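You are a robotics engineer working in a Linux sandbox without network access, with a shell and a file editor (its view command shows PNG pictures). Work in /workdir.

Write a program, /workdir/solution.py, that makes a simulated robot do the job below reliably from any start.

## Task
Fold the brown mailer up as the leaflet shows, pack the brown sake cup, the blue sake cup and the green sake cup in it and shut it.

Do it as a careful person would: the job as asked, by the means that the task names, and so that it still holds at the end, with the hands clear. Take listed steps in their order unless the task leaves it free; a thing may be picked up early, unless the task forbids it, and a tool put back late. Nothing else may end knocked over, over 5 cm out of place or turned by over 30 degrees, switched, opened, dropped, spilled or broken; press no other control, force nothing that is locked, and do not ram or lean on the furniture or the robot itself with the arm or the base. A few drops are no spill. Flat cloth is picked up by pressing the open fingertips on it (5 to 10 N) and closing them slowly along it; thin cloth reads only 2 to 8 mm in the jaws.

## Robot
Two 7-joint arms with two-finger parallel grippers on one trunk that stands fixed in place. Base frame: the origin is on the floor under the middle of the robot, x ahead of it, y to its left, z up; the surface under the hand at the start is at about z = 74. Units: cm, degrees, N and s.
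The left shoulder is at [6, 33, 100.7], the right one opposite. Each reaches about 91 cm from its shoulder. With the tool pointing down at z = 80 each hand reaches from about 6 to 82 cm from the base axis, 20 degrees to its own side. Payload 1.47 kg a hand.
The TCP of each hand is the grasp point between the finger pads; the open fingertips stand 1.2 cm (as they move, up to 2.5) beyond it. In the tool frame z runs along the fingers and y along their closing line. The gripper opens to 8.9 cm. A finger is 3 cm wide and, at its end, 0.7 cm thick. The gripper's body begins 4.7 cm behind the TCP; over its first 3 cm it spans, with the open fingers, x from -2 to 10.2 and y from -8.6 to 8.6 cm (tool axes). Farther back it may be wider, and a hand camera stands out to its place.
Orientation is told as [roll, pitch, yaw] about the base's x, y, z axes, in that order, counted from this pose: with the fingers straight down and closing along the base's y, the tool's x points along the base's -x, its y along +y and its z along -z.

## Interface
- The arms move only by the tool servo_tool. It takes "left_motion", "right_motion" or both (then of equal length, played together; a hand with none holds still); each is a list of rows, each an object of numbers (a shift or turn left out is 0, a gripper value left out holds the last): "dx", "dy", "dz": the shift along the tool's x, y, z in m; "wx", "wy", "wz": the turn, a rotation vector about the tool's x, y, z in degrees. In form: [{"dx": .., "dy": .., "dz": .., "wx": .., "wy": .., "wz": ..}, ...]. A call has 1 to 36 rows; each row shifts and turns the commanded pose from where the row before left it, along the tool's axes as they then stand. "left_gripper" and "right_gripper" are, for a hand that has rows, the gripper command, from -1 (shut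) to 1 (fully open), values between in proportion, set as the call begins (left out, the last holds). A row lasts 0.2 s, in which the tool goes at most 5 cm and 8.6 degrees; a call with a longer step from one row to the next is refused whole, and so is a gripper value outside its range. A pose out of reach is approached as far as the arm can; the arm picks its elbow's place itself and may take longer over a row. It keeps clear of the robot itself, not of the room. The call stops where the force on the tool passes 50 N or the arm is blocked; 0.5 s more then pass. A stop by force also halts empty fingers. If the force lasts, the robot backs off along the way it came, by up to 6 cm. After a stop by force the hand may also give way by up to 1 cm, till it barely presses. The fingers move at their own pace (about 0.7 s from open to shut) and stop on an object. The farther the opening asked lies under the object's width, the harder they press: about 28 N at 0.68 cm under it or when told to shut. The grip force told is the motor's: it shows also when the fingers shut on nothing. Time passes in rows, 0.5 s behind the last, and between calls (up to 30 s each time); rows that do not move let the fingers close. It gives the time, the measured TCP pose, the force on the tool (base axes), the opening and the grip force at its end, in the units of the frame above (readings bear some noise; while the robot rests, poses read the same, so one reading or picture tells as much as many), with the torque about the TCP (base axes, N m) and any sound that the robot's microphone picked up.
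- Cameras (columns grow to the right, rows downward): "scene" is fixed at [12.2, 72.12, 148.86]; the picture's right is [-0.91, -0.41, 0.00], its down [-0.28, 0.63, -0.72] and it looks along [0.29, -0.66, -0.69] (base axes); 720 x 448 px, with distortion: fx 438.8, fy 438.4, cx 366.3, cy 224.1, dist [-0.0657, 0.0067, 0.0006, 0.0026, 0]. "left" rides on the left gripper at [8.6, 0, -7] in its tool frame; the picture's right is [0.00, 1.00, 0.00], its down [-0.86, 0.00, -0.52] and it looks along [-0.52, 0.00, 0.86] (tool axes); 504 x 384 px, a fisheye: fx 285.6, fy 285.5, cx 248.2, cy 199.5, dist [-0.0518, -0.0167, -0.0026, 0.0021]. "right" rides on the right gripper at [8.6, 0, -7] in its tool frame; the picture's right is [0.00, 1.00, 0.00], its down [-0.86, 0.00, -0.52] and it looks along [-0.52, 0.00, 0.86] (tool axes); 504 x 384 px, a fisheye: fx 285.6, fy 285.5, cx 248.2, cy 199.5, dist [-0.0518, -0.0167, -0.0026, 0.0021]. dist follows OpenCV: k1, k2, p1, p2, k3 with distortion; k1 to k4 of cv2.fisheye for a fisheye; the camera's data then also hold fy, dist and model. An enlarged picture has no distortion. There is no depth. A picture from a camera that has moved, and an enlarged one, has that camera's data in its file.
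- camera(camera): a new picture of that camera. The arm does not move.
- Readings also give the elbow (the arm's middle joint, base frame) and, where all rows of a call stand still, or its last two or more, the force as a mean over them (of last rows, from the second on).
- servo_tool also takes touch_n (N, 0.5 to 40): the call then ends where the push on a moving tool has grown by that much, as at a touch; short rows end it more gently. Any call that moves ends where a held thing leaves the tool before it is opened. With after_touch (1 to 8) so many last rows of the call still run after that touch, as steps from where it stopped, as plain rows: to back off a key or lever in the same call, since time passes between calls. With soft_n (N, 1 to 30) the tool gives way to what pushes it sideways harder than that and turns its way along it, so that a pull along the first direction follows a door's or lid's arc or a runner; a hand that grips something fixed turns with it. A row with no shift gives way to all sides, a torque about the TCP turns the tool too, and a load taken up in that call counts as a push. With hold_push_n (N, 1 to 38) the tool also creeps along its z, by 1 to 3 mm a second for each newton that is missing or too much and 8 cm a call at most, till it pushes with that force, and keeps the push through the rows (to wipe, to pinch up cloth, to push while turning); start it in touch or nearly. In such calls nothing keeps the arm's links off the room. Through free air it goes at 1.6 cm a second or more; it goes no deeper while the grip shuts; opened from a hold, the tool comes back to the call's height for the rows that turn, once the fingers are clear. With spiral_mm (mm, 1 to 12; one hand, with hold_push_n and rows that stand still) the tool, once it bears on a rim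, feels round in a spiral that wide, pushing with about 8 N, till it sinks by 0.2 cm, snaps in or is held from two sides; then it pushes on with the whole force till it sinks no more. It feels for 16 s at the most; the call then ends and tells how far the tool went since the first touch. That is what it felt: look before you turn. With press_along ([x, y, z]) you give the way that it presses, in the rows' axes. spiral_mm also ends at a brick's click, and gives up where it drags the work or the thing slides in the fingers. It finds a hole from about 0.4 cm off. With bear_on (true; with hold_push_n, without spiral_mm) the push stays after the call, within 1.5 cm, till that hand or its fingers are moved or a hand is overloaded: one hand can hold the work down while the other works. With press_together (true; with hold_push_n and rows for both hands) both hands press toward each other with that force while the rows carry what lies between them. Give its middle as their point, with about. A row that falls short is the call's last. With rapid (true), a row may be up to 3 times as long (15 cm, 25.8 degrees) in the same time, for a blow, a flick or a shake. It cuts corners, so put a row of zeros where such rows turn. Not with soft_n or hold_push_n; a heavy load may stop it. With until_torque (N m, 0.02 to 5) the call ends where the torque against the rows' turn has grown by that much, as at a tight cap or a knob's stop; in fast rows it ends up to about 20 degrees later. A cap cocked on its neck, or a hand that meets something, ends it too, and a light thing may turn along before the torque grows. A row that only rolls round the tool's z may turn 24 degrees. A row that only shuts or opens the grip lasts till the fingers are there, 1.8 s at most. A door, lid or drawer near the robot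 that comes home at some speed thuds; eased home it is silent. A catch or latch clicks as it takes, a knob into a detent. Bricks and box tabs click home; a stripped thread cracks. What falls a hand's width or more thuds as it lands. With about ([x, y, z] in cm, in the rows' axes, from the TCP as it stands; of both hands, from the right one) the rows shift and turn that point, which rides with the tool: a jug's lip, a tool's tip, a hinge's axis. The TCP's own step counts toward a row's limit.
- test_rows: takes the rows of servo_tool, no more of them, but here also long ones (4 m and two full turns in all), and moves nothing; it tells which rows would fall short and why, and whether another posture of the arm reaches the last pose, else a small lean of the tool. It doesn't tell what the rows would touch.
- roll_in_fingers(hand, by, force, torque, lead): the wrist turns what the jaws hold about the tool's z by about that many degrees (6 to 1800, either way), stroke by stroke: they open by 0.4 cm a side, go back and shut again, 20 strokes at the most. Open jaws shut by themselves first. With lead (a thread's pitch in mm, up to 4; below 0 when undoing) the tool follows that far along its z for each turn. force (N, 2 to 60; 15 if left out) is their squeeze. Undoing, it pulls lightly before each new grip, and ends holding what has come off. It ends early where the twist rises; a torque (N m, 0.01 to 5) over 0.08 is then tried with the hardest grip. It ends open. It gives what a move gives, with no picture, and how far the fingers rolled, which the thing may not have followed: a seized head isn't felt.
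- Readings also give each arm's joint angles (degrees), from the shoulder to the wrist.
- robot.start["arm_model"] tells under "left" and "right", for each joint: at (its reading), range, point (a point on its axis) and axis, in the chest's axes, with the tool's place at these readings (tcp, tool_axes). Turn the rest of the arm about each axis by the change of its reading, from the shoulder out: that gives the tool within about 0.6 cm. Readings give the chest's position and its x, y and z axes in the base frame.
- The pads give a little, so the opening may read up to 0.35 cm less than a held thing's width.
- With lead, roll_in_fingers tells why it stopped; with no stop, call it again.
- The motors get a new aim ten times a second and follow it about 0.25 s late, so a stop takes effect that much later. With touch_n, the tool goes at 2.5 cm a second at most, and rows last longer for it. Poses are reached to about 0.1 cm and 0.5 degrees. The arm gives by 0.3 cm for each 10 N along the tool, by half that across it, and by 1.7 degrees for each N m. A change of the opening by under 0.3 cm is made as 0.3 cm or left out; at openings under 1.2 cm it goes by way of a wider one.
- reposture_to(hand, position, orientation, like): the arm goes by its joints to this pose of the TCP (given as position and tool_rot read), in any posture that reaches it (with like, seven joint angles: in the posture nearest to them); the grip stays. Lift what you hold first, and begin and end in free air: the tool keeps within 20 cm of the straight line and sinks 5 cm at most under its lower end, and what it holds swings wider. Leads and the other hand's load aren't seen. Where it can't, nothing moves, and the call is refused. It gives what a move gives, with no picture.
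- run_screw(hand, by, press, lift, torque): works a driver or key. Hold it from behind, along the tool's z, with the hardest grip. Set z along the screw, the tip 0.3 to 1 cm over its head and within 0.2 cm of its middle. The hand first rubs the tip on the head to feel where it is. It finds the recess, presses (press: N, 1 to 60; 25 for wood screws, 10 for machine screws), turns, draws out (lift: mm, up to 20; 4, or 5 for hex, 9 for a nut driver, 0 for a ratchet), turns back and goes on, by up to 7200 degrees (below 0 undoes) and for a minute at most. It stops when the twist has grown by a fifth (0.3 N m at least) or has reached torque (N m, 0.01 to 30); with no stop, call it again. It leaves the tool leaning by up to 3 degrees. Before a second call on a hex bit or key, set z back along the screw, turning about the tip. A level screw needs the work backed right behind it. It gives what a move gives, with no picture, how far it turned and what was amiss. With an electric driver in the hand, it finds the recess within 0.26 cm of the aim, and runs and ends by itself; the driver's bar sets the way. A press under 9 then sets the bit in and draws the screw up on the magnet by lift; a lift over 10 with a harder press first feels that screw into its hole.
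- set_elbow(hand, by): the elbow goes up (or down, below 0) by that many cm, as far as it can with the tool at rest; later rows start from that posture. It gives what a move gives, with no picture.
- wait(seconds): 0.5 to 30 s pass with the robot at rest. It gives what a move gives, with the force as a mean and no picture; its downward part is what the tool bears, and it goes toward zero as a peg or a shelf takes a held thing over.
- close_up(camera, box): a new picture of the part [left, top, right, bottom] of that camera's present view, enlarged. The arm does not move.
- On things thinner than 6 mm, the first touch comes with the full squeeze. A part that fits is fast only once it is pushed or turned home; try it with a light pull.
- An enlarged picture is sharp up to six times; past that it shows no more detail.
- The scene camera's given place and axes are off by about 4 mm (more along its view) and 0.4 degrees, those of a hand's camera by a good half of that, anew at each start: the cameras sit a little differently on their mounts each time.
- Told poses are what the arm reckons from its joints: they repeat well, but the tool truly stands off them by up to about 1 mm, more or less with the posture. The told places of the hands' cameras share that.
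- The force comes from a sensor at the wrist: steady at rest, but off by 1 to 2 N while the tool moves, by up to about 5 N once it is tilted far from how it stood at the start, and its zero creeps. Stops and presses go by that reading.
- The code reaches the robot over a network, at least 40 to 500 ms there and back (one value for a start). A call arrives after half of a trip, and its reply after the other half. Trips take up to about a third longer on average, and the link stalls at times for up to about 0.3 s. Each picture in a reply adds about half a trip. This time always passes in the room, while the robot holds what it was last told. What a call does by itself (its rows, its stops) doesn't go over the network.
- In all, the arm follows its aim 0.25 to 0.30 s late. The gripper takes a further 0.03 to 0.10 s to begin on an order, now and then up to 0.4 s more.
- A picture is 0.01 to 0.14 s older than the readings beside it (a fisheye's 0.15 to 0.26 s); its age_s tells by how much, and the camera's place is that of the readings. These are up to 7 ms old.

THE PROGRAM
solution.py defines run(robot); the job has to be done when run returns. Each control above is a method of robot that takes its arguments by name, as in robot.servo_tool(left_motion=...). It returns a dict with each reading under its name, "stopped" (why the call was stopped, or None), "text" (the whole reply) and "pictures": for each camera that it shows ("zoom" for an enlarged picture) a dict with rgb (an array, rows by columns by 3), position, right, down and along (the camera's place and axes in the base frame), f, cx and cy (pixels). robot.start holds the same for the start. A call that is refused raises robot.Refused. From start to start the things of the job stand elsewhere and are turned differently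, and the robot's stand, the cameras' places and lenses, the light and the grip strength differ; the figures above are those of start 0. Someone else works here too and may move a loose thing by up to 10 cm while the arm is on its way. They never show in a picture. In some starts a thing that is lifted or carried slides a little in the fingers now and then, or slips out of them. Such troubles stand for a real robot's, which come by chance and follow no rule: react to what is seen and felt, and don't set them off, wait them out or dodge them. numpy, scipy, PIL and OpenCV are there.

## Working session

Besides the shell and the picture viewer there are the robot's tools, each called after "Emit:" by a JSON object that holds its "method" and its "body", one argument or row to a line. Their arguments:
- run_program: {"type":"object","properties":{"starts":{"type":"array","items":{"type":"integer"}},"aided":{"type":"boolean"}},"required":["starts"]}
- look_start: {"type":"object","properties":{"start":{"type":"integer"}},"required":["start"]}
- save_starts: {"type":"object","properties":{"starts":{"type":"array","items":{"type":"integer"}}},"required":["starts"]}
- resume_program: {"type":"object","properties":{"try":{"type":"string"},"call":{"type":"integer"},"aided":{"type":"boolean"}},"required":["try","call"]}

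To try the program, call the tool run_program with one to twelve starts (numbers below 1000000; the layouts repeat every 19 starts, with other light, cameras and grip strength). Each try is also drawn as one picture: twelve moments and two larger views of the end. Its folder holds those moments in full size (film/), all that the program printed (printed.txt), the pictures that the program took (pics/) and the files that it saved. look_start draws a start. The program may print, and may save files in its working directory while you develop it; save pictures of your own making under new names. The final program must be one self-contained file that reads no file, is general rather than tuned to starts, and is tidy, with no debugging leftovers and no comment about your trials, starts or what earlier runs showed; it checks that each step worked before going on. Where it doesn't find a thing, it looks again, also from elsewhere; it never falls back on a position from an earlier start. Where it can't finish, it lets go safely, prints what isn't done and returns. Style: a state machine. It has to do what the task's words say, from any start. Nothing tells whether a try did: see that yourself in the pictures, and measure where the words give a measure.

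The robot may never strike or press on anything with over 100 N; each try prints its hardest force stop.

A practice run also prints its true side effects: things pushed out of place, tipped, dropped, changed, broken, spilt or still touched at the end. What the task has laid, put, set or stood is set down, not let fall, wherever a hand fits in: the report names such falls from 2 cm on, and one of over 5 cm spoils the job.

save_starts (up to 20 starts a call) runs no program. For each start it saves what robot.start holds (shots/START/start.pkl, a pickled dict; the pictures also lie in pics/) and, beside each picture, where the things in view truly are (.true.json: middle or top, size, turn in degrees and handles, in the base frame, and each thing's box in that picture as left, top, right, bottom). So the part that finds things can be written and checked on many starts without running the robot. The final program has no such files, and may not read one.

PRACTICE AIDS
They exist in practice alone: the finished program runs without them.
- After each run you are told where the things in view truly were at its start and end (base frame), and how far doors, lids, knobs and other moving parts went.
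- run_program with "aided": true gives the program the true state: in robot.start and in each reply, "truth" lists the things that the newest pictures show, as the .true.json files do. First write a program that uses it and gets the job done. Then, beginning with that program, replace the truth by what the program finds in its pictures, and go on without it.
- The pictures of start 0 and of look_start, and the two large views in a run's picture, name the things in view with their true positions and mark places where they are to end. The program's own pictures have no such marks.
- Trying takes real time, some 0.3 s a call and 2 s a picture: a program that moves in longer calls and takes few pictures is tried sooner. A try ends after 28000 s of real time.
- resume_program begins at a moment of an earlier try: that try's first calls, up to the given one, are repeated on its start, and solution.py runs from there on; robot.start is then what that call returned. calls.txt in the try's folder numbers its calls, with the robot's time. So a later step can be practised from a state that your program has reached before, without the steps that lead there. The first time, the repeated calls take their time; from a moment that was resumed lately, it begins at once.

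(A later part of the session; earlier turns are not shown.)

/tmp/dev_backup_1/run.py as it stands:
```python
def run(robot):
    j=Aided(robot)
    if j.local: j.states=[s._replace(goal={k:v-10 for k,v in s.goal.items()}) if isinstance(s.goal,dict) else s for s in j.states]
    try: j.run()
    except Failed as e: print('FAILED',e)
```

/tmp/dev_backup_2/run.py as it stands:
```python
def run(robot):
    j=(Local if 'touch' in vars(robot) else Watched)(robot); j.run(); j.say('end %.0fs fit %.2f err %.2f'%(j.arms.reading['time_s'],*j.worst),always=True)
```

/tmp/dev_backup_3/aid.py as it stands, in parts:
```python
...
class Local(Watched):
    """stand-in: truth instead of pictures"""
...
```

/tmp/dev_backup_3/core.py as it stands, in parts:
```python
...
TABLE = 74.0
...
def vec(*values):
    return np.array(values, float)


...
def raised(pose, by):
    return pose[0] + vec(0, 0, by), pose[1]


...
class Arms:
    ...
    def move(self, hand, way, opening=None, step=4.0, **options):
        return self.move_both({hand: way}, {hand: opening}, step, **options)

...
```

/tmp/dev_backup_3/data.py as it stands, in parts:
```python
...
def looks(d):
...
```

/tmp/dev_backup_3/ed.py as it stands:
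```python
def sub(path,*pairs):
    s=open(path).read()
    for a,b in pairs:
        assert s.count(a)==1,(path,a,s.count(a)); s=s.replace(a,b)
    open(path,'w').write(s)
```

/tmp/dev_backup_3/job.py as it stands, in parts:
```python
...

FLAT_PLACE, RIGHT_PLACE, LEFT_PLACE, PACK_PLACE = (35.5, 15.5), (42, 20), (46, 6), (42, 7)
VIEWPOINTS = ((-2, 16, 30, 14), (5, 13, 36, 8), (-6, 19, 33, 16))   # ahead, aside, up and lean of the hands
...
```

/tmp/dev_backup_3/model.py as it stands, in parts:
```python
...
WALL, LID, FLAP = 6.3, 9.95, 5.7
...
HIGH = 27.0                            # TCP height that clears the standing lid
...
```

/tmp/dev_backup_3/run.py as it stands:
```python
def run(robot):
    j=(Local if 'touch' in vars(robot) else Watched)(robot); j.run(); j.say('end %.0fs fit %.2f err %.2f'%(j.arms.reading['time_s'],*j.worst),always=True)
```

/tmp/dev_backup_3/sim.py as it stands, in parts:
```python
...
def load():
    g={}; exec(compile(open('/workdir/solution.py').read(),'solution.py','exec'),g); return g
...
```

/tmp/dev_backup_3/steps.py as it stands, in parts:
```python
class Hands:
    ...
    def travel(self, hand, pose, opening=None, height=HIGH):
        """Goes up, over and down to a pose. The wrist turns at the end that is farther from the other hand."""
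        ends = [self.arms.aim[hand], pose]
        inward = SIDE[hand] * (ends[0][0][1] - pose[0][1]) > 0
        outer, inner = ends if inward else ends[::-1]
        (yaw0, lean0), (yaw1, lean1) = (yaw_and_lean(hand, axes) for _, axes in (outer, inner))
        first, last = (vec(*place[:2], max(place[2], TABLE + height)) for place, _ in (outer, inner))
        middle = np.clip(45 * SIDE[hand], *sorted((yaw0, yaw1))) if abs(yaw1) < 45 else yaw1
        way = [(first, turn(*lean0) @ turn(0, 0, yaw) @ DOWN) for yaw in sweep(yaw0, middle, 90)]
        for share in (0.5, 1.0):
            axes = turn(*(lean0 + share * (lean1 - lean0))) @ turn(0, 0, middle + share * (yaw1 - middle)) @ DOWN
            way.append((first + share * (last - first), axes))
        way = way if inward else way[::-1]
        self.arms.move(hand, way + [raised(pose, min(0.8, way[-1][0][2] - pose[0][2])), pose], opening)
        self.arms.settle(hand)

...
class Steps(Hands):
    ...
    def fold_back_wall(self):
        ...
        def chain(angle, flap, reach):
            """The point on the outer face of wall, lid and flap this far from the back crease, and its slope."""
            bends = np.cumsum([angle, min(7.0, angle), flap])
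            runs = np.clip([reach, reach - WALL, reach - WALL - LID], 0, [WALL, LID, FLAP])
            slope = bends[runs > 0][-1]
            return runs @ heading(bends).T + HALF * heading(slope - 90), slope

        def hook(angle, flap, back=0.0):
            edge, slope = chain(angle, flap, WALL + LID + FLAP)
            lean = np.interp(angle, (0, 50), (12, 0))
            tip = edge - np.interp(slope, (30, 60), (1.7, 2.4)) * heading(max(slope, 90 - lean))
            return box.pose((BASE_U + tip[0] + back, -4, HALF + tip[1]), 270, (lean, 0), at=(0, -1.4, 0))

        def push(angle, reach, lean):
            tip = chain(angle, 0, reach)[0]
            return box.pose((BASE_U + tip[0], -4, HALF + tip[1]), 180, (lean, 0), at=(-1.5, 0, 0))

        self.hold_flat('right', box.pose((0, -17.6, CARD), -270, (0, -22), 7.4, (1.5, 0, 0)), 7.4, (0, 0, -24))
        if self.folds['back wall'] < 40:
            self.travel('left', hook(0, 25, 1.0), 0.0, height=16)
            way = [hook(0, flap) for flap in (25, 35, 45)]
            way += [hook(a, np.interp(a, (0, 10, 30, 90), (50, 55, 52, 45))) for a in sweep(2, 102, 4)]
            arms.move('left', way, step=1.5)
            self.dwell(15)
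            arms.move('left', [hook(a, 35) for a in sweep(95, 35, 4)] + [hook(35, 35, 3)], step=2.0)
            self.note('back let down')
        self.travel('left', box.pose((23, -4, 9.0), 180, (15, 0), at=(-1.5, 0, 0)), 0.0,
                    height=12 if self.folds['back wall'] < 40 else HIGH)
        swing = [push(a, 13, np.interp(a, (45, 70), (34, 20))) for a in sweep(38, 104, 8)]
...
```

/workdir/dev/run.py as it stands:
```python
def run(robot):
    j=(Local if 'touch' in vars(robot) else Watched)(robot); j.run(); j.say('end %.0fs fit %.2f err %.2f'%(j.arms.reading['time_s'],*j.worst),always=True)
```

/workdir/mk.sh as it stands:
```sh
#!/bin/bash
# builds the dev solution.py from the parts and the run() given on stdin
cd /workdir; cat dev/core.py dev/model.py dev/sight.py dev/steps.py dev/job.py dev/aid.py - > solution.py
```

```bash
cd /workdir; python3 - <<'E'
import glob,json,numpy as np
seen={}
for j in glob.glob('shots/*/pics/000_*.true.json'):
    T=json.load(open(j)); n=int(j.split('/')[1])%19
    for t in T:
        if 'leaflet' in t['name']: seen.setdefault(n,{})['l']=t
        if t['name']=='brown mailer': seen.setdefault(n,{})['m']=t
print(seen[0]['l'])
for n in sorted(seen):
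    l,m=seen[n]['l'],seen[n]['m']; a=np.radians(l['yaw']+90); c=l['centre']
    print(n,c[:2],round(l['yaw']+90),'mid-plane x at y=11: %.1f'%(c[0]-(11-c[1])*np.tan(a)),'at y=0: %.1f'%(c[0]-(0-c[1])*np.tan(a)),'y=22: %.1f'%(c[0]-(22-c[1])*np.tan(a)),'box',m['centre'][:2],round(m['yaw']+90))
E
sed -n 40,57p dev/standin.py; grep -n -i leaflet dev/*.py | cut -c1-200
```

```text
def box(n,x,y,z,c='.2 .2 .22 1',cl='hand'):
    lo=np.array([x[0],y[0],z[0]]);hi=np.array([x[1],y[1],z[1]])
    return f'<geom name="{n}" class="{cl}" type="box" pos="{f((lo+hi)/2)}" size="{f(abs(hi-lo)/2)}" rgba="{c}"/>'
def hull(n,V,c='.2 .2 .22 1'):
    B.meshes.append(f'<mesh name="{n}" vertex="{f(V)}"/>'); return f'<geom name="{n}" class="hand" type="mesh" mesh="{n}" rgba="{c}"/>'
def tiplen(o): y=o/2-.9; return np.sqrt(5.5**2-y*y)-3.0
def hand(h):
    W='.9 .9 .95 1'
    s=hull(h+'.body',[(x,y,-4.7) for x in(-2.1,2.85) for y in(-4.9,4.9)]+[(x,y,-13.5) for x in(-3.75,3.75) for y in(-4.9,4.9)],W)
    s+=f'<geom name="{h}.wrist" class="hand" type="cylinder" fromto="{f(0,0,-13.5,0,0,-33)}" size=".045" rgba="{W}"/>'
    s+=box(h+'.dark',(-5.75,-3.25),(-1.5,1.5),(-11.9,-7.9))+box(h+'.cam',(7.9,10.5),(-1.3,1.3),(-10.2,-7))
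    s+=f'<geom name="{h}.strut" class="hand" type="capsule" fromto="{f(9,0,-9.5,3.5,0,-13)}" size=".005" rgba=".2 .2 .2 1"/>'
    for n,g in (('p',1),('m',-1)):
        s+=f'<body name="{h}{n}" gravcomp="1"><inertial pos="0 0 0" mass=".1" diaginertia="1e-4 1e-4 1e-4"/><joint name="{h}{n}y" type="slide" axis="0 {g} 0" armature=".5"/><joint name="{h}{n}z" type="slide" axis="0 0 1" armature=".5"/>'
        s+=box(f'{h}.pad{n}',(-1.5,1.5),(0,g*.7),(-1.37,2.43),'.3 .3 .6 1','pad')+box(f'{h}.rib{n}',(-.8,.8),(g*.7,g*1.4),(-1.37,1.53))
        s+=hull(f'{h}.link{n}',[(x,g*y,z) for x in(-.8,.8) for y,z in[(.5,-1.37),(1.4,-1.0),(2.0,-2.07),(3.3,-3.4),(3.1,-4.3),(.6,-2.6)]])
        s+=box(f'{h}.knuckle{n}',(-1.4,1.4),(g*2.0,g*4.7),(-5.5,-3.3))+'</body>'
    return f'<body name="{h}" gravcomp="1"><freejoint name="{h}"/><inertial pos="0 0 0" mass="3" diaginertia=".03 .03 .03"/>{s}</body>'
dev/job.py:18:        """The states, in the leaflet's order. Each tells the angles that its creases usually spring back to."""Traceback (most recent call last):
  File "<stdin>", line 6, in <module>
TypeError: string indices must be integers, not 'str'
```

```bash
cd /workdir && cat > tmp/leaf.py <<'E'
import glob,json,numpy as np
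seen={}
for j in glob.glob('/workdir/shots/*/pics/000_*.true.json'):
    T=json.load(open(j)); n=int(j.split('/')[3])%19
    for t in T['things']:
        if 'leaflet' in t['name']: seen.setdefault(n,{})['l']=t
        if t['name']=='brown mailer': seen.setdefault(n,{})['m']=t
if __name__=='__main__':
  print(seen[0]['l'])
  for n in sorted(seen):
    l,m=seen[n]['l'],seen[n]['m']; a=np.radians(l['yaw']+90); c=l['centre']
    print(n,c[:2],round(l['yaw']+90),'mid x at y=0,11,22:',*['%.1f'%(c[0]-(y-c[1])*np.tan(a)) for y in (0,11,22)],'box',m['centre'][:2],round(m['yaw']+90))
E
python3 tmp/leaf.py
```

```text
Traceback (most recent call last):
  File "/workdir/tmp/leaf.py", line 9, in <module>
    print(seen[0]['l'])
          ~~~~~~~^^^^^
KeyError: 'l'
```

```bash
cd /workdir && python3 - <<'E'
import glob,json,pickle
n=0
for j in glob.glob('shots/*/pics/000_*.true.json'):
    T=json.load(open(j))['things']; L=[t for t in T if 'leaflet' in t['name']]; n+=bool(L)
print(n,len(T),[t['name'] for t in T][:20])
L=pickle.load(open('runs/052_start3042/looks.pkl','rb'))
print([t for l in L for t in l['truth'] if 'leaflet' in t['name']][:1])
E
sed -i "s/print(seen\[0\]\['l'\])/print([v['l'] for v in seen.values() if 'l' in v][0])/; s/for n in sorted(seen):/for n in sorted(k for k in seen if 'l' in seen[k]):/" tmp/leaf.py; python3 tmp/leaf.py
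```

```text
21 16 ['brown mailer', 'sake cup', 'brown mailer inside', 'sake cup', 'sake cup', 'brown mailer back wall', 'brown mailer left back ear', 'brown mailer left lid wing', 'brown mailer lid', 'brown mailer left outer wall', 'brown mailer tuck flap', 'brown mailer left wall top', 'brown mailer right lid wing', 'brown mailer left inner wall', 'brown mailer right back ear', 'order board']
[]
{'name': 'mailer leaflet', 'centre': [78.7, 17.5, 87.3], 'size': [42.0, 19.3, 26.5], 'yaw': -103.0, 'tilt': 0, 'foot_top_z': [74.0, 100.5], 'box': [14, 193, 375, 382]}
1 [76.1, 17.6] 5 mid x at y=0,11,22: 77.6 76.7 75.7 box [35.0, 20.1] 12
2 [77.4, 12.3] 0 mid x at y=0,11,22: 77.4 77.4 77.4 box [37.4, 18.8] -1
3 [78.7, 17.5] -13 mid x at y=0,11,22: 74.7 77.2 79.7 box [36.3, 18.4] -28
13 [76.8, 17.7] -5 mid x at y=0,11,22: 75.3 76.2 77.2 box [33.5, 17.3] -21
15 [78.4, 12.5] 4 mid x at y=0,11,22: 79.3 78.5 77.7 box [40.1, 16.0] 11
18 [77.9, 13.7] 3 mid x at y=0,11,22: 78.6 78.0 77.5 box [36.2, 19.7] 20
```

```bash
cd /workdir && python3 - <<'E'
import sys; sys.path.insert(0,'dev')
from ed import sub
sub('dev/steps.py',
("""        first, last = (vec(*place[:2], max(place[2], TABLE + height)) for place, _ in (outer, inner))
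""","""        reach = np.interp(height, (16, HIGH), (70, 58))
        first, last = (vec(min(x, reach), y, max(z, TABLE + height)) for (x, y, z), _ in (outer, inner))
"""),
("""            edge, slope = chain(angle, flap, WALL + LID + FLAP)
            lean = np.interp(angle, (0, 50), (12, 0))
""","""            \"\"\"The fingers behind the flap's edge. They come down upright, to stay clear of what stands beyond.\"\"\"
            edge, slope = chain(angle, flap, WALL + LID + FLAP)
            lean = np.interp(angle, (0, 50), (np.interp(flap, (25, 45), (-4, 12)), 0))
"""),
("""            self.travel('left', hook(0, 25, 1.0), 0.0, height=16)
""","""            self.travel('left', raised(hook(0, 25, 0.8), 4.0), 0.0, height=16)
            arms.move('left', [hook(0, 25, 0.8)], step=1.0, touch_n=5.0)
"""))
sub('dev/job.py',("(35.5, 15.5), (42, 20)","(34.3, 15.5), (42, 20)"))
E
cat > tmp/r3.py <<'E'
def run(robot):
    j=Local(robot); j.states=j.states[:3]; j.run()
E
timeout 500 ./sim.sh "ctr=(36.8,14.9),yaw=-9,views=None" tmp/r3.py | cut -c1-200 | tail -20; ./mk.sh < dev/run.py
```

```text
S 10s (36.8 14.9 -9)  
    | gap 10.0 Fmax 0  
S 28s (34.8 15.1 -0)  
   | gap 10.0 Fmax 21  
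S 83s (34.9 15.1 -0) f=86 arms 13.6 t67 L6 R6
   | gap 2.3 Fmax 24 t68 l[37 15  1] r[31 12  6] 
S 131s (34.8 15.1 0) f=83 flap=26 arms 15.3 t119 L6 R6
   | gap 1.7 Fmax 25 t119 l[62 16  6] r[49 12  2] {'lJ7': 7}
S 175s (34.0 15.1 3) b=83 
   l.ribm|tuck=4.6 | gap 5.4 Fmax 21  
```

```bash
cd /workdir && ./mk.sh < dev/run.py && python3 -c "import ast;ast.parse(open('solution.py').read())" && tail -2 solution.py | cut -c1-80 && grep -n "34.3, 15.5\|reach = np.interp" solution.py && rm -rf /tmp/dev_backup_4 && cp -r dev /tmp/dev_backup_4
```

```text
def run(robot):
    j=(Local if 'touch' in vars(robot) else Watched)(robot); j.run(); j.say('end
527:        reach = np.interp(height, (16, HIGH), (70, 58))
1100:FLAT_PLACE, RIGHT_PLACE, LEFT_PLACE, PACK_PLACE = (34.3, 15.5), (42, 20), (46, 6), (42, 7)
```

Emit:
{"method": "run_program", "body": {
  "starts": [8029,6012,213,239],
  "aided": true
}}

```text
start 8029: the program ran to its end; ended at 1270 s after 525 calls; force stops 0; side effects: none; picture: runs/062_start8029/film.png
truly, at the start (base frame, cm): brown mailer middle [36.8, 14.9, 74.1], turned -99.0 degrees; sake cup middle [45.9, -21.1, 76.8], turned -87.0 degrees; brown mailer inside top [37.2, 14.8, 74.3], turned -99.0 degrees; sake cup middle [37.4, -21.6, 76.8], turned -87.0 degrees; sake cup middle [29.0, -22.1, 76.8], turned -87.0 degrees; brown mailer back wall middle [45.1, 13.7, 74.1], turned to -0.0 degrees (shut 90.0, open 0.0); brown mailer lid middle [53.1, 12.5, 74.1], turned to -0.0 degrees (shut 90.0, open 0.0); brown mailer right back ear middle [43.2, 2.1, 74.1], turned to 0.0 degrees (shut 90.0, open 0.0); order board middle [37.4, -21.6, 74.4], turned -87.0 degrees; brown mailer left back ear middle [46.6, 25.3, 74.1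], turned to 0.0 degrees (shut 90.0, open 0.0); brown mailer right lid wing middle [51.4, 1.6, 74.1], turned to 0.0 degrees (shut 90.0, open 0.0); brown mailer left lid wing middle [54.7, 23.3, 74.1], turned to 0.0 degrees (shut 90.0, open 0.0); brown mailer right outer wall middle [34.9, 2.0, 74.1], turned to -0.0 degrees (shut 90.0, open 0.0); brown mailer left outer wall middle [38.8, 27.7, 74.1], turned to -0.0 degrees (shut 90.0, open 0.0); brown mailer front wall middle [28.6, 16.1, 74.1], turned to 0.0 degrees (shut 90.0, open 0.0); brown mailer tuck flap middle [60.8, 11.3, 74.1], turned to -0.0 degrees (shut 90.0, open 0.0)
truly, at the end (base frame, cm): brown mailer left wall top middle [41.4, 16.7, 80.4], turned to 94.6 degrees (shut 90.0, open 0.0); brown mailer right wall top middle [41.5, -2.4, 80.4], turned to 93.9 degrees (shut 90.0, open 0.0); brown mailer left lid wing middle [41.5, 15.7, 77.9], turned to 95.1 degrees (shut 90.0, open 0.0); brown mailer right lid wing middle [41.7, -1.4, 77.9], turned to 94.5 degrees (shut 90.0, open 0.0); brown mailer left outer wall middle [41.4, 17.0, 77.3], turned to 89.6 degrees (shut 90.0, open 0.0); brown mailer right outer wall middle [41.5, -2.7, 77.3], turned to 89.6 degrees (shut 90.0, open 0.0); brown mailer left inner wall middle [41.4, 16.3, 77.3], turned to 84.7 degrees (shut 90.0, open 0.0); brown mailer right inner wall middle [41.5, -2.0, 77.3], turned to 85.4 degrees (shut 90.0, open 0.0); brown mailer lid middle [41.5, 7.2, 80.2], turned to 91.4 degrees (shut 90.0, open 0.0); brown mailer front wall middle [36.3, 7.1, 77.3], turned to 89.2 degrees (shut 90.0, open 0.0); brown mailer back wall middle [46.5, 7.2, 77.3], turned to 91.2 degrees (shut 90.0, open 0.0); order board middle [37.4, -21.6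, 74.4], turned -87.0 degrees; mailer leaflet middle [77.0, 17.8, 87.3], turned -102.0 degrees
truly, parts that move: brown mailer back wall turns from 90 (shut) to 0 (open) degrees: -0 at the start, -0 to 138.1 on the way, 91.2 at the end; brown mailer lid turns from 90 (shut) to 0 (open) degrees: -0 at the start, -2.5 to 91.5 on the way, 91.4 at the end; brown mailer right back ear turns from 90 (shut) to 0 (open) degrees: 0 at the start, -5.2 to 133.9 on the way, 89.4 at the end; brown mailer left back ear turns from 90 (shut) to 0 (open) degrees: 0 at the start, -5.2 to 136.6 on the way, 89.5 at the end; brown mailer right lid wing turns from 90 (shut) to 0 (open) degrees: 0 at the start, 0 to 164.5 on the way, 94.5 at the end; brown mailer left lid wing turns from 90 (shut) to 0 (open) degrees: 0 at the start, -0.6 to 164.4 on the way, 95.1 at the end; brown mailer right outer wall turns from 90 (shut) to 0 (open) degrees: -0 at the start, -0.2 to 93.3 on the way, 89.6 at the end; brown mailer left outer wall turns from 90 (shut) to 0 (open) degrees: -0 at the start, -0 to 90.4 on the way, 89.6 at the end
end 1267s fit 0.89 err 0.21

start 6012: the program ran to its end; ended at 1268 s after 520 calls; force stops 0; side effects: none; picture: runs/062_start6012/film.png
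truly, at the start (base frame, cm): brown mailer middle [39.8, 15.3, 74.1], turned -75.0 degrees; sake cup middle [45.9, -20.6, 76.8], turned -86.0 degrees; brown mailer inside top [40.2, 15.4, 74.3], turned -75.0 degrees; sake cup middle [37.4, -21.3, 76.8], turned -86.0 degrees; sake cup middle [28.9, -21.9, 76.8], turned -86.0 degrees; brown mailer back wall middle [47.8, 17.4, 74.1], turned to -0.0 degrees (shut 90.0, open 0.0); brown mailer lid middle [55.7, 19.5, 74.1], turned to -0.0 degrees (shut 90.0, open 0.0); brown mailer left back ear middle [44.7, 28.8, 74.1], turned to 0.0 degrees (shut 90.0, open 0.0); brown mailer left lid wing middle [52.9, 30.2, 74.1], turned to 0.0 degrees (shut 90.0, open 0.0); brown mailer tuck flap middle [63.2, 21.5, 74.1], turned to -0.0 degrees (shut 90.0, open 0.0); brown mailer left outer wall middle [36.5, 27.9, 74.1], turned to -0.0 degrees (shut 90.0, open 0.0); brown mailer right back ear middle [50.7, 6.0, 74.1], turned to 0.0 degrees (shut 90.0, open 0.0); brown mailer right lid wing middle [58.5, 8.9, 74.1], turned to 0.0 degrees (shut 90.0, open 0.0); brown mailer left wall top middle [35.6, 31.2, 74.1], turned to -0.0 degrees (shut 90.0, open 0.0); brown mailer front wall middle [31.8, 13.2, 74.1], turned to 0.0 degrees (shut 90.0, open 0.0); brown mailer right outer wall middle [43.1, 2.7, 74.1], turned to -0.0 degrees (shut 90.0, open 0.0)
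truly, at the end (base frame, cm): brown mailer right wall top middle [41.7, -2.6, 80.4], turned to 94.0 degrees (shut 90.0, open 0.0); brown mailer left wall top middle [42.0, 16.4, 80.4], turned to 94.1 degrees (shut 90.0, open 0.0); brown mailer right lid wing middle [41.9, -1.5, 77.9], turned to 97.1 degrees (shut 90.0, open 0.0); brown mailer left lid wing middle [42.2, 15.5, 77.9], turned to 93.2 degrees (shut 90.0, open 0.0); brown mailer right outer wall middle [41.7, -2.9, 77.3], turned to 89.6 degrees (shut 90.0, open 0.0); brown mailer left outer wall middle [42.0, 16.8, 77.3], turned to 89.6 degrees (shut 90.0, open 0.0); brown mailer right inner wall middle [41.7, -2.2, 77.3], turned to 85.3 degrees (shut 90.0, open 0.0); brown mailer left inner wall middle [42.0, 16.1, 77.3], turned to 85.3 degrees (shut 90.0, open 0.0); brown mailer lid middle [41.9, 6.9, 80.2], turned to 91.4 degrees (shut 90.0, open 0.0); brown mailer front wall middle [36.7, 7.0, 77.3], turned to 89.2 degrees (shut 90.0, open 0.0); brown mailer back wall middle [47.0, 6.8, 77.3], turned to 91.2 degrees (shut 90.0, open 0.0); order board middle [37.4, -21.3, 74.4], turned -86.0 degrees
truly, parts that move: brown mailer back wall turns from 90 (shut) to 0 (open) degrees: -0 at the start, -0 to 138.4 on the way, 91.2 at the end; brown mailer lid turns from 90 (shut) to 0 (open) degrees: -0 at the start, -2.3 to 91.5 on the way, 91.4 at the end; brown mailer left back ear turns from 90 (shut) to 0 (open) degrees: 0 at the start, -5.6 to 134.2 on the way, 89.5 at the end; brown mailer left lid wing turns from 90 (shut) to 0 (open) degrees: 0 at the start, -0.8 to 162.8 on the way, 93.2 at the end; brown mailer tuck flap turns from 90 (shut) to 0 (open) degrees: -0 at the start, -0 to 138.4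 on the way, 88.2 at the end; brown mailer left outer wall turns from 90 (shut) to 0 (open) degrees: -0 at the start, -0 to 90.4 on the way, 89.6 at the end; brown mailer right back ear turns from 90 (shut) to 0 (open) degrees: 0 at the start, -5.6 to 136.6 on the way, 89.5 at the end; brown mailer right lid wing turns from 90 (shut) to 0 (open) degrees: 0 at the start, 0 to 167.3 on the way, 97.1 at the end
end 1265s fit 0.75 err 0.21

start 213: the program ran to its end; ended at 1340 s after 519 calls; force stops 0; side effects: none; picture: runs/062_start213/film.png
truly, at the start (base frame, cm): brown mailer middle [33.2, 16.2, 74.1], turned -99.0 degrees; sake cup middle [46.5, -21.8, 76.8], turned -92.0 degrees; brown mailer inside top [33.6, 16.1, 74.3], turned -99.0 degrees; sake cup middle [38.0, -21.5, 76.8], turned -92.0 degrees; sake cup middle [29.5, -21.3, 76.8], turned -92.0 degrees; order board middle [38.0, -21.5, 74.4], turned -92.0 degrees; brown mailer back wall middle [41.4, 14.9, 74.1], turned to -0.0 degrees (shut 90.0, open 0.0); brown mailer right inner wall middle [30.2, -3.5, 74.1], turned to -0.0 degrees (shut 90.0, open 0.0); brown mailer right back ear middle [39.5, 3.3, 74.1], turned to 0.0 degrees (shut 90.0, open 0.0); brown mailer right outer wall middle [31.2, 3.3, 74.1], turned to -0.0 degrees (shut 90.0, open 0.0); brown mailer lid middle [49.5, 13.7, 74.1], turned to -0.0 degrees (shut 90.0, open 0.0); brown mailer front wall middle [25.0, 17.4, 74.1], turned to 0.0 degrees (shut 90.0, open 0.0); brown mailer right wall top middle [30.7, -0.1, 74.1], turned to -0.0 degrees (shut 90.0, open 0.0); brown mailer right lid wing middle [47.8, 2.8, 74.1], turned to 0.0 degrees (shut 90.0, open 0.0); brown mailer right front ear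 middle [23.4, 5.8, 74.1], turned to -0.0 degrees (shut 90.0, open 0.0); brown mailer left back ear middle [43.1, 26.6, 74.1], turned to 0.0 degrees (shut 90.0, open 0.0)
truly, at the end (base frame, cm): brown mailer left wall top middle [42.2, 16.5, 80.4], turned to 94.2 degrees (shut 90.0, open 0.0); brown mailer right wall top middle [42.3, -2.6, 80.4], turned to 94.0 degrees (shut 90.0, open 0.0); brown mailer left lid wing middle [42.4, 15.4, 77.9], turned to 94.9 degrees (shut 90.0, open 0.0); brown mailer right lid wing middle [42.4, -1.6, 77.9], turned to 95.3 degrees (shut 90.0, open 0.0); brown mailer left outer wall middle [42.2, 16.8, 77.3], turned to 89.6 degrees (shut 90.0, open 0.0); brown mailer right outer wall middle [42.3, -2.9, 77.3], turned to 89.6 degrees (shut 90.0, open 0.0); brown mailer left inner wall middle [42.2, 16.1, 77.3], turned to 85.2 degrees (shut 90.0, open 0.0); brown mailer right inner wall middle [42.3, -2.2, 77.3], turned to 85.4 degrees (shut 90.0, open 0.0); brown mailer lid middle [42.3, 6.9, 80.2], turned to 91.4 degrees (shut 90.0, open 0.0); brown mailer front wall middle [37.1, 6.9, 77.3], turned to 89.2 degrees (shut 90.0, open 0.0); brown mailer back wall middle [47.3, 6.9, 77.3], turned to 91.2 degrees (shut 90.0, open 0.0); order board middle [38.0, -21.5, 74.4], turned -92.0 degrees
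truly, parts that move: brown mailer back wall turns from 90 (shut) to 0 (open) degrees: -0 at the start, -0 to 138.1 on the way, 91.2 at the end; brown mailer right inner wall turns from 90 (shut) to 0 (open) degrees: -0 at the start, -0 to 109 on the way, 85.4 at the end; brown mailer right back ear turns from 90 (shut) to 0 (open) degrees: 0 at the start, -5.2 to 134.1 on the way, 89.5 at the end; brown mailer right outer wall turns from 90 (shut) to 0 (open) degrees: -0 at the start, -0 to 93.1 on the way, 89.6 at the end; brown mailer lid turns from 90 (shut) to 0 (open) degrees: -0 at the start, -2.3 to 91.5 on the way, 91.4 at the end; brown mailer front wall turns from 90 (shut) to 0 (open) degrees: 0 at the start, 0 to 140.2 on the way, 89.2 at the end; brown mailer right wall top turns from 90 (shut) to 0 (open) degrees: -0 at the start, -0.4 to 95.2 on the way, 94 at the end; brown mailer right lid wing turns from 90 (shut) to 0 (open) degrees: 0 at the start, 0 to 165.1 on the way, 95.3 at the end
end 1336s fit 0.88 err 0.13

start 239: the program ran to its end; ended at 1415 s after 594 calls; force stops 0; side effects: none; picture: runs/062_start239/film.png
truly, at the start (base frame, cm): brown mailer middle [36.8, 14.9, 74.1], turned -99.0 degrees; sake cup middle [45.9, -21.1, 76.8], turned -87.0 degrees; brown mailer inside top [37.2, 14.8, 74.3], turned -99.0 degrees; sake cup middle [37.4, -21.6, 76.8], turned -87.0 degrees; sake cup middle [29.0, -22.1, 76.8], turned -87.0 degrees; order board middle [37.4, -21.6, 74.4], turned -87.0 degrees; brown mailer back wall middle [45.1, 13.7, 74.1], turned to -0.0 degrees (shut 90.0, open 0.0); brown mailer left back ear middle [46.6, 25.3, 74.1], turned to 0.0 degrees (shut 90.0, open 0.0); brown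 mailer lid middle [53.1, 12.5, 74.1], turned to -0.0 degrees (shut 90.0, open 0.0); brown mailer left outer wall middle [38.8, 27.7, 74.1], turned to -0.0 degrees (shut 90.0, open 0.0); brown mailer left lid wing middle [54.7, 23.3, 74.1], turned to 0.0 degrees (shut 90.0, open 0.0); brown mailer right back ear middle [43.2, 2.1, 74.1], turned to 0.0 degrees (shut 90.0, open 0.0); brown mailer front wall middle [28.6, 16.1, 74.1], turned to 0.0 degrees (shut 90.0, open 0.0); brown mailer left wall top middle [39.3, 31.2, 74.1], turned to -0.0 degrees (shut 90.0, open 0.0); brown mailer right outer wall middle [34.9, 2.0, 74.1], turned to -0.0 degrees (shut 90.0, open 0.0); brown mailer right lid wing middle [51.4, 1.6, 74.1], turned to 0.0 degrees (shut 90.0, open 0.0)
truly, at the end (base frame, cm): brown mailer middle [55.1, 16.8, 74.1], turned -30.0 degrees; sake cup middle [57.3, 12.4, 76.2], turned 12.0 degrees; brown mailer inside top [55.3, 17.2, 74.3], turned -30.0 degrees; sake cup middle [50.9, 20.9, 76.2], turned 25.0 degrees; sake cup middle [51.6, 16.6, 76.2], turned 21.0 degrees; brown mailer left lid wing middle [47.8, 21.3, 82.8], turned to 94.1 degrees (shut 90.0, open 0.0); brown mailer lid middle [56.1, 18.5, 84.3], turned to 39.6 degrees (shut 90.0, open 0.0); brown mailer tuck flap middle [53.3, 13.7, 86.8], turned to 79.3 degrees (shut 90.0, open 0.0); brown mailer left wall top middle [46.8, 21.6, 80.4], turned to 94.0 degrees (shut 90.0, open 0.0); brown mailer left inner wall middle [47.1, 21.4, 77.3], turned to 85.4 degrees (shut 90.0, open 0.0); brown mailer left outer wall middle [46.5, 21.7, 77.3], turned to 89.6 degrees (shut 90.0, open 0.0); brown mailer right lid wing middle [62.6, 12.8, 82.8], turned to 95.0 degrees (shut 90.0, open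 0.0); brown mailer back wall middle [57.6, 21.3, 77.3], turned to 90.1 degrees (shut 90.0, open 0.0); brown mailer right wall top middle [63.3, 12.1, 80.4], turned to 93.8 degrees (shut 90.0, open 0.0); brown mailer front wall middle [52.5, 12.4, 77.3], turned to 89.5 degrees (shut 90.0, open 0.0); brown mailer right outer wall middle [63.6, 12.0, 77.3], turned to 89.6 degrees (shut 90.0, open 0.0)
truly, parts that move: brown mailer back wall turns from 90 (shut) to 0 (open) degrees: -0 at the start, -0 to 138.6 on the way, 90.1 at the end; brown mailer left back ear turns from 90 (shut) to 0 (open) degrees: 0 at the start, -5.9 to 136.8 on the way, 89.4 at the end; brown mailer lid turns from 90 (shut) to 0 (open) degrees: -0 at the start, -2.9 to 69.3 on the way, 39.6 at the end; brown mailer left outer wall turns from 90 (shut) to 0 (open) degrees: -0 at the start, -0 to 90.4 on the way, 89.6 at the end; brown mailer left lid wing turns from 90 (shut) to 0 (open) degrees: 0 at the start, -0.4 to 165.1 on the way, 94.1 at the end; brown mailer right back ear turns from 90 (shut) to 0 (open) degrees: 0 at the start, -5.9 to 135.2 on the way, 89.4 at the end; brown mailer front wall turns from 90 (shut) to 0 (open) degrees: 0 at the start, 0 to 139.6 on the way, 89.5 at the end; brown mailer left wall top turns from 90 (shut) to 0 (open) degrees: -0 at the start, -0 to 98.6 on the way, 94 at the end
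  r 939.9 [ 1.7 -4.2  2.8] F [ 0. -1. -1.] e1.1/0 o 0.78 stopped in row 8 (right hand): the held thing left the tool; the commanded pose is now the measured one
Trouble with "pack the brown cup": the arm was stopped: stopped in row 8 (right hand): the held thing left the tool; the commanded pose is now the measured one.
  r 1276.1 [-3.2 -1.  19.5] F [ 0. -1. -1.] e18.1/176 o 0.0 stopped in row 3 (right hand): the held thing left the tool; the commanded pose is now the measured one
Trouble with "shut the lid": the card is not between the fingers.
Trouble with "shut the lid": the card is not between the fingers.
Trouble with "shut the lid": the card is not between the fingers.
Trouble with "shut the lid": the card is not between the fingers.
Trouble with "shut the lid": the card is not between the fingers.
Stopped: could not shut the lid.
Not done: shut the lid
end 1412s fit 0.72 err 0.35
```

```bash
cd /workdir && ls && ls runs | tail -20 && wc -l dev/*.py
```

```text
__pycache__
dev
lib0.py
mk.sh
montage.py
pics
rect.py
runs
shots
show.sh
sim.sh
solution.py
start0
tmp
048_start2017
049_start2017
050_start2017
051_start3042
051_start4100
052_start2017
052_start3042
053_start2017
054_start2017
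055_start10049
055_start5004
055_start6012
055_start7020
055_start8029
055_start9037
061_start8029
062_start213
062_start239
062_start6012
062_start8029
    66 dev/aid.py
   200 dev/core.py
   151 dev/core_old.py
    14 dev/data.py
     5 dev/ed.py
    32 dev/final.py
    20 dev/ik.py
   117 dev/job.py
    10 dev/jt.py
    49 dev/model.py
    18 dev/offline.py
    17 dev/replay.py
     2 dev/run.py
   257 dev/sight.py
    11 dev/sim.py
   221 dev/standin.py
   589 dev/steps.py
   445 dev/steps_old.py
    15 dev/vt.py
  2239 total
```

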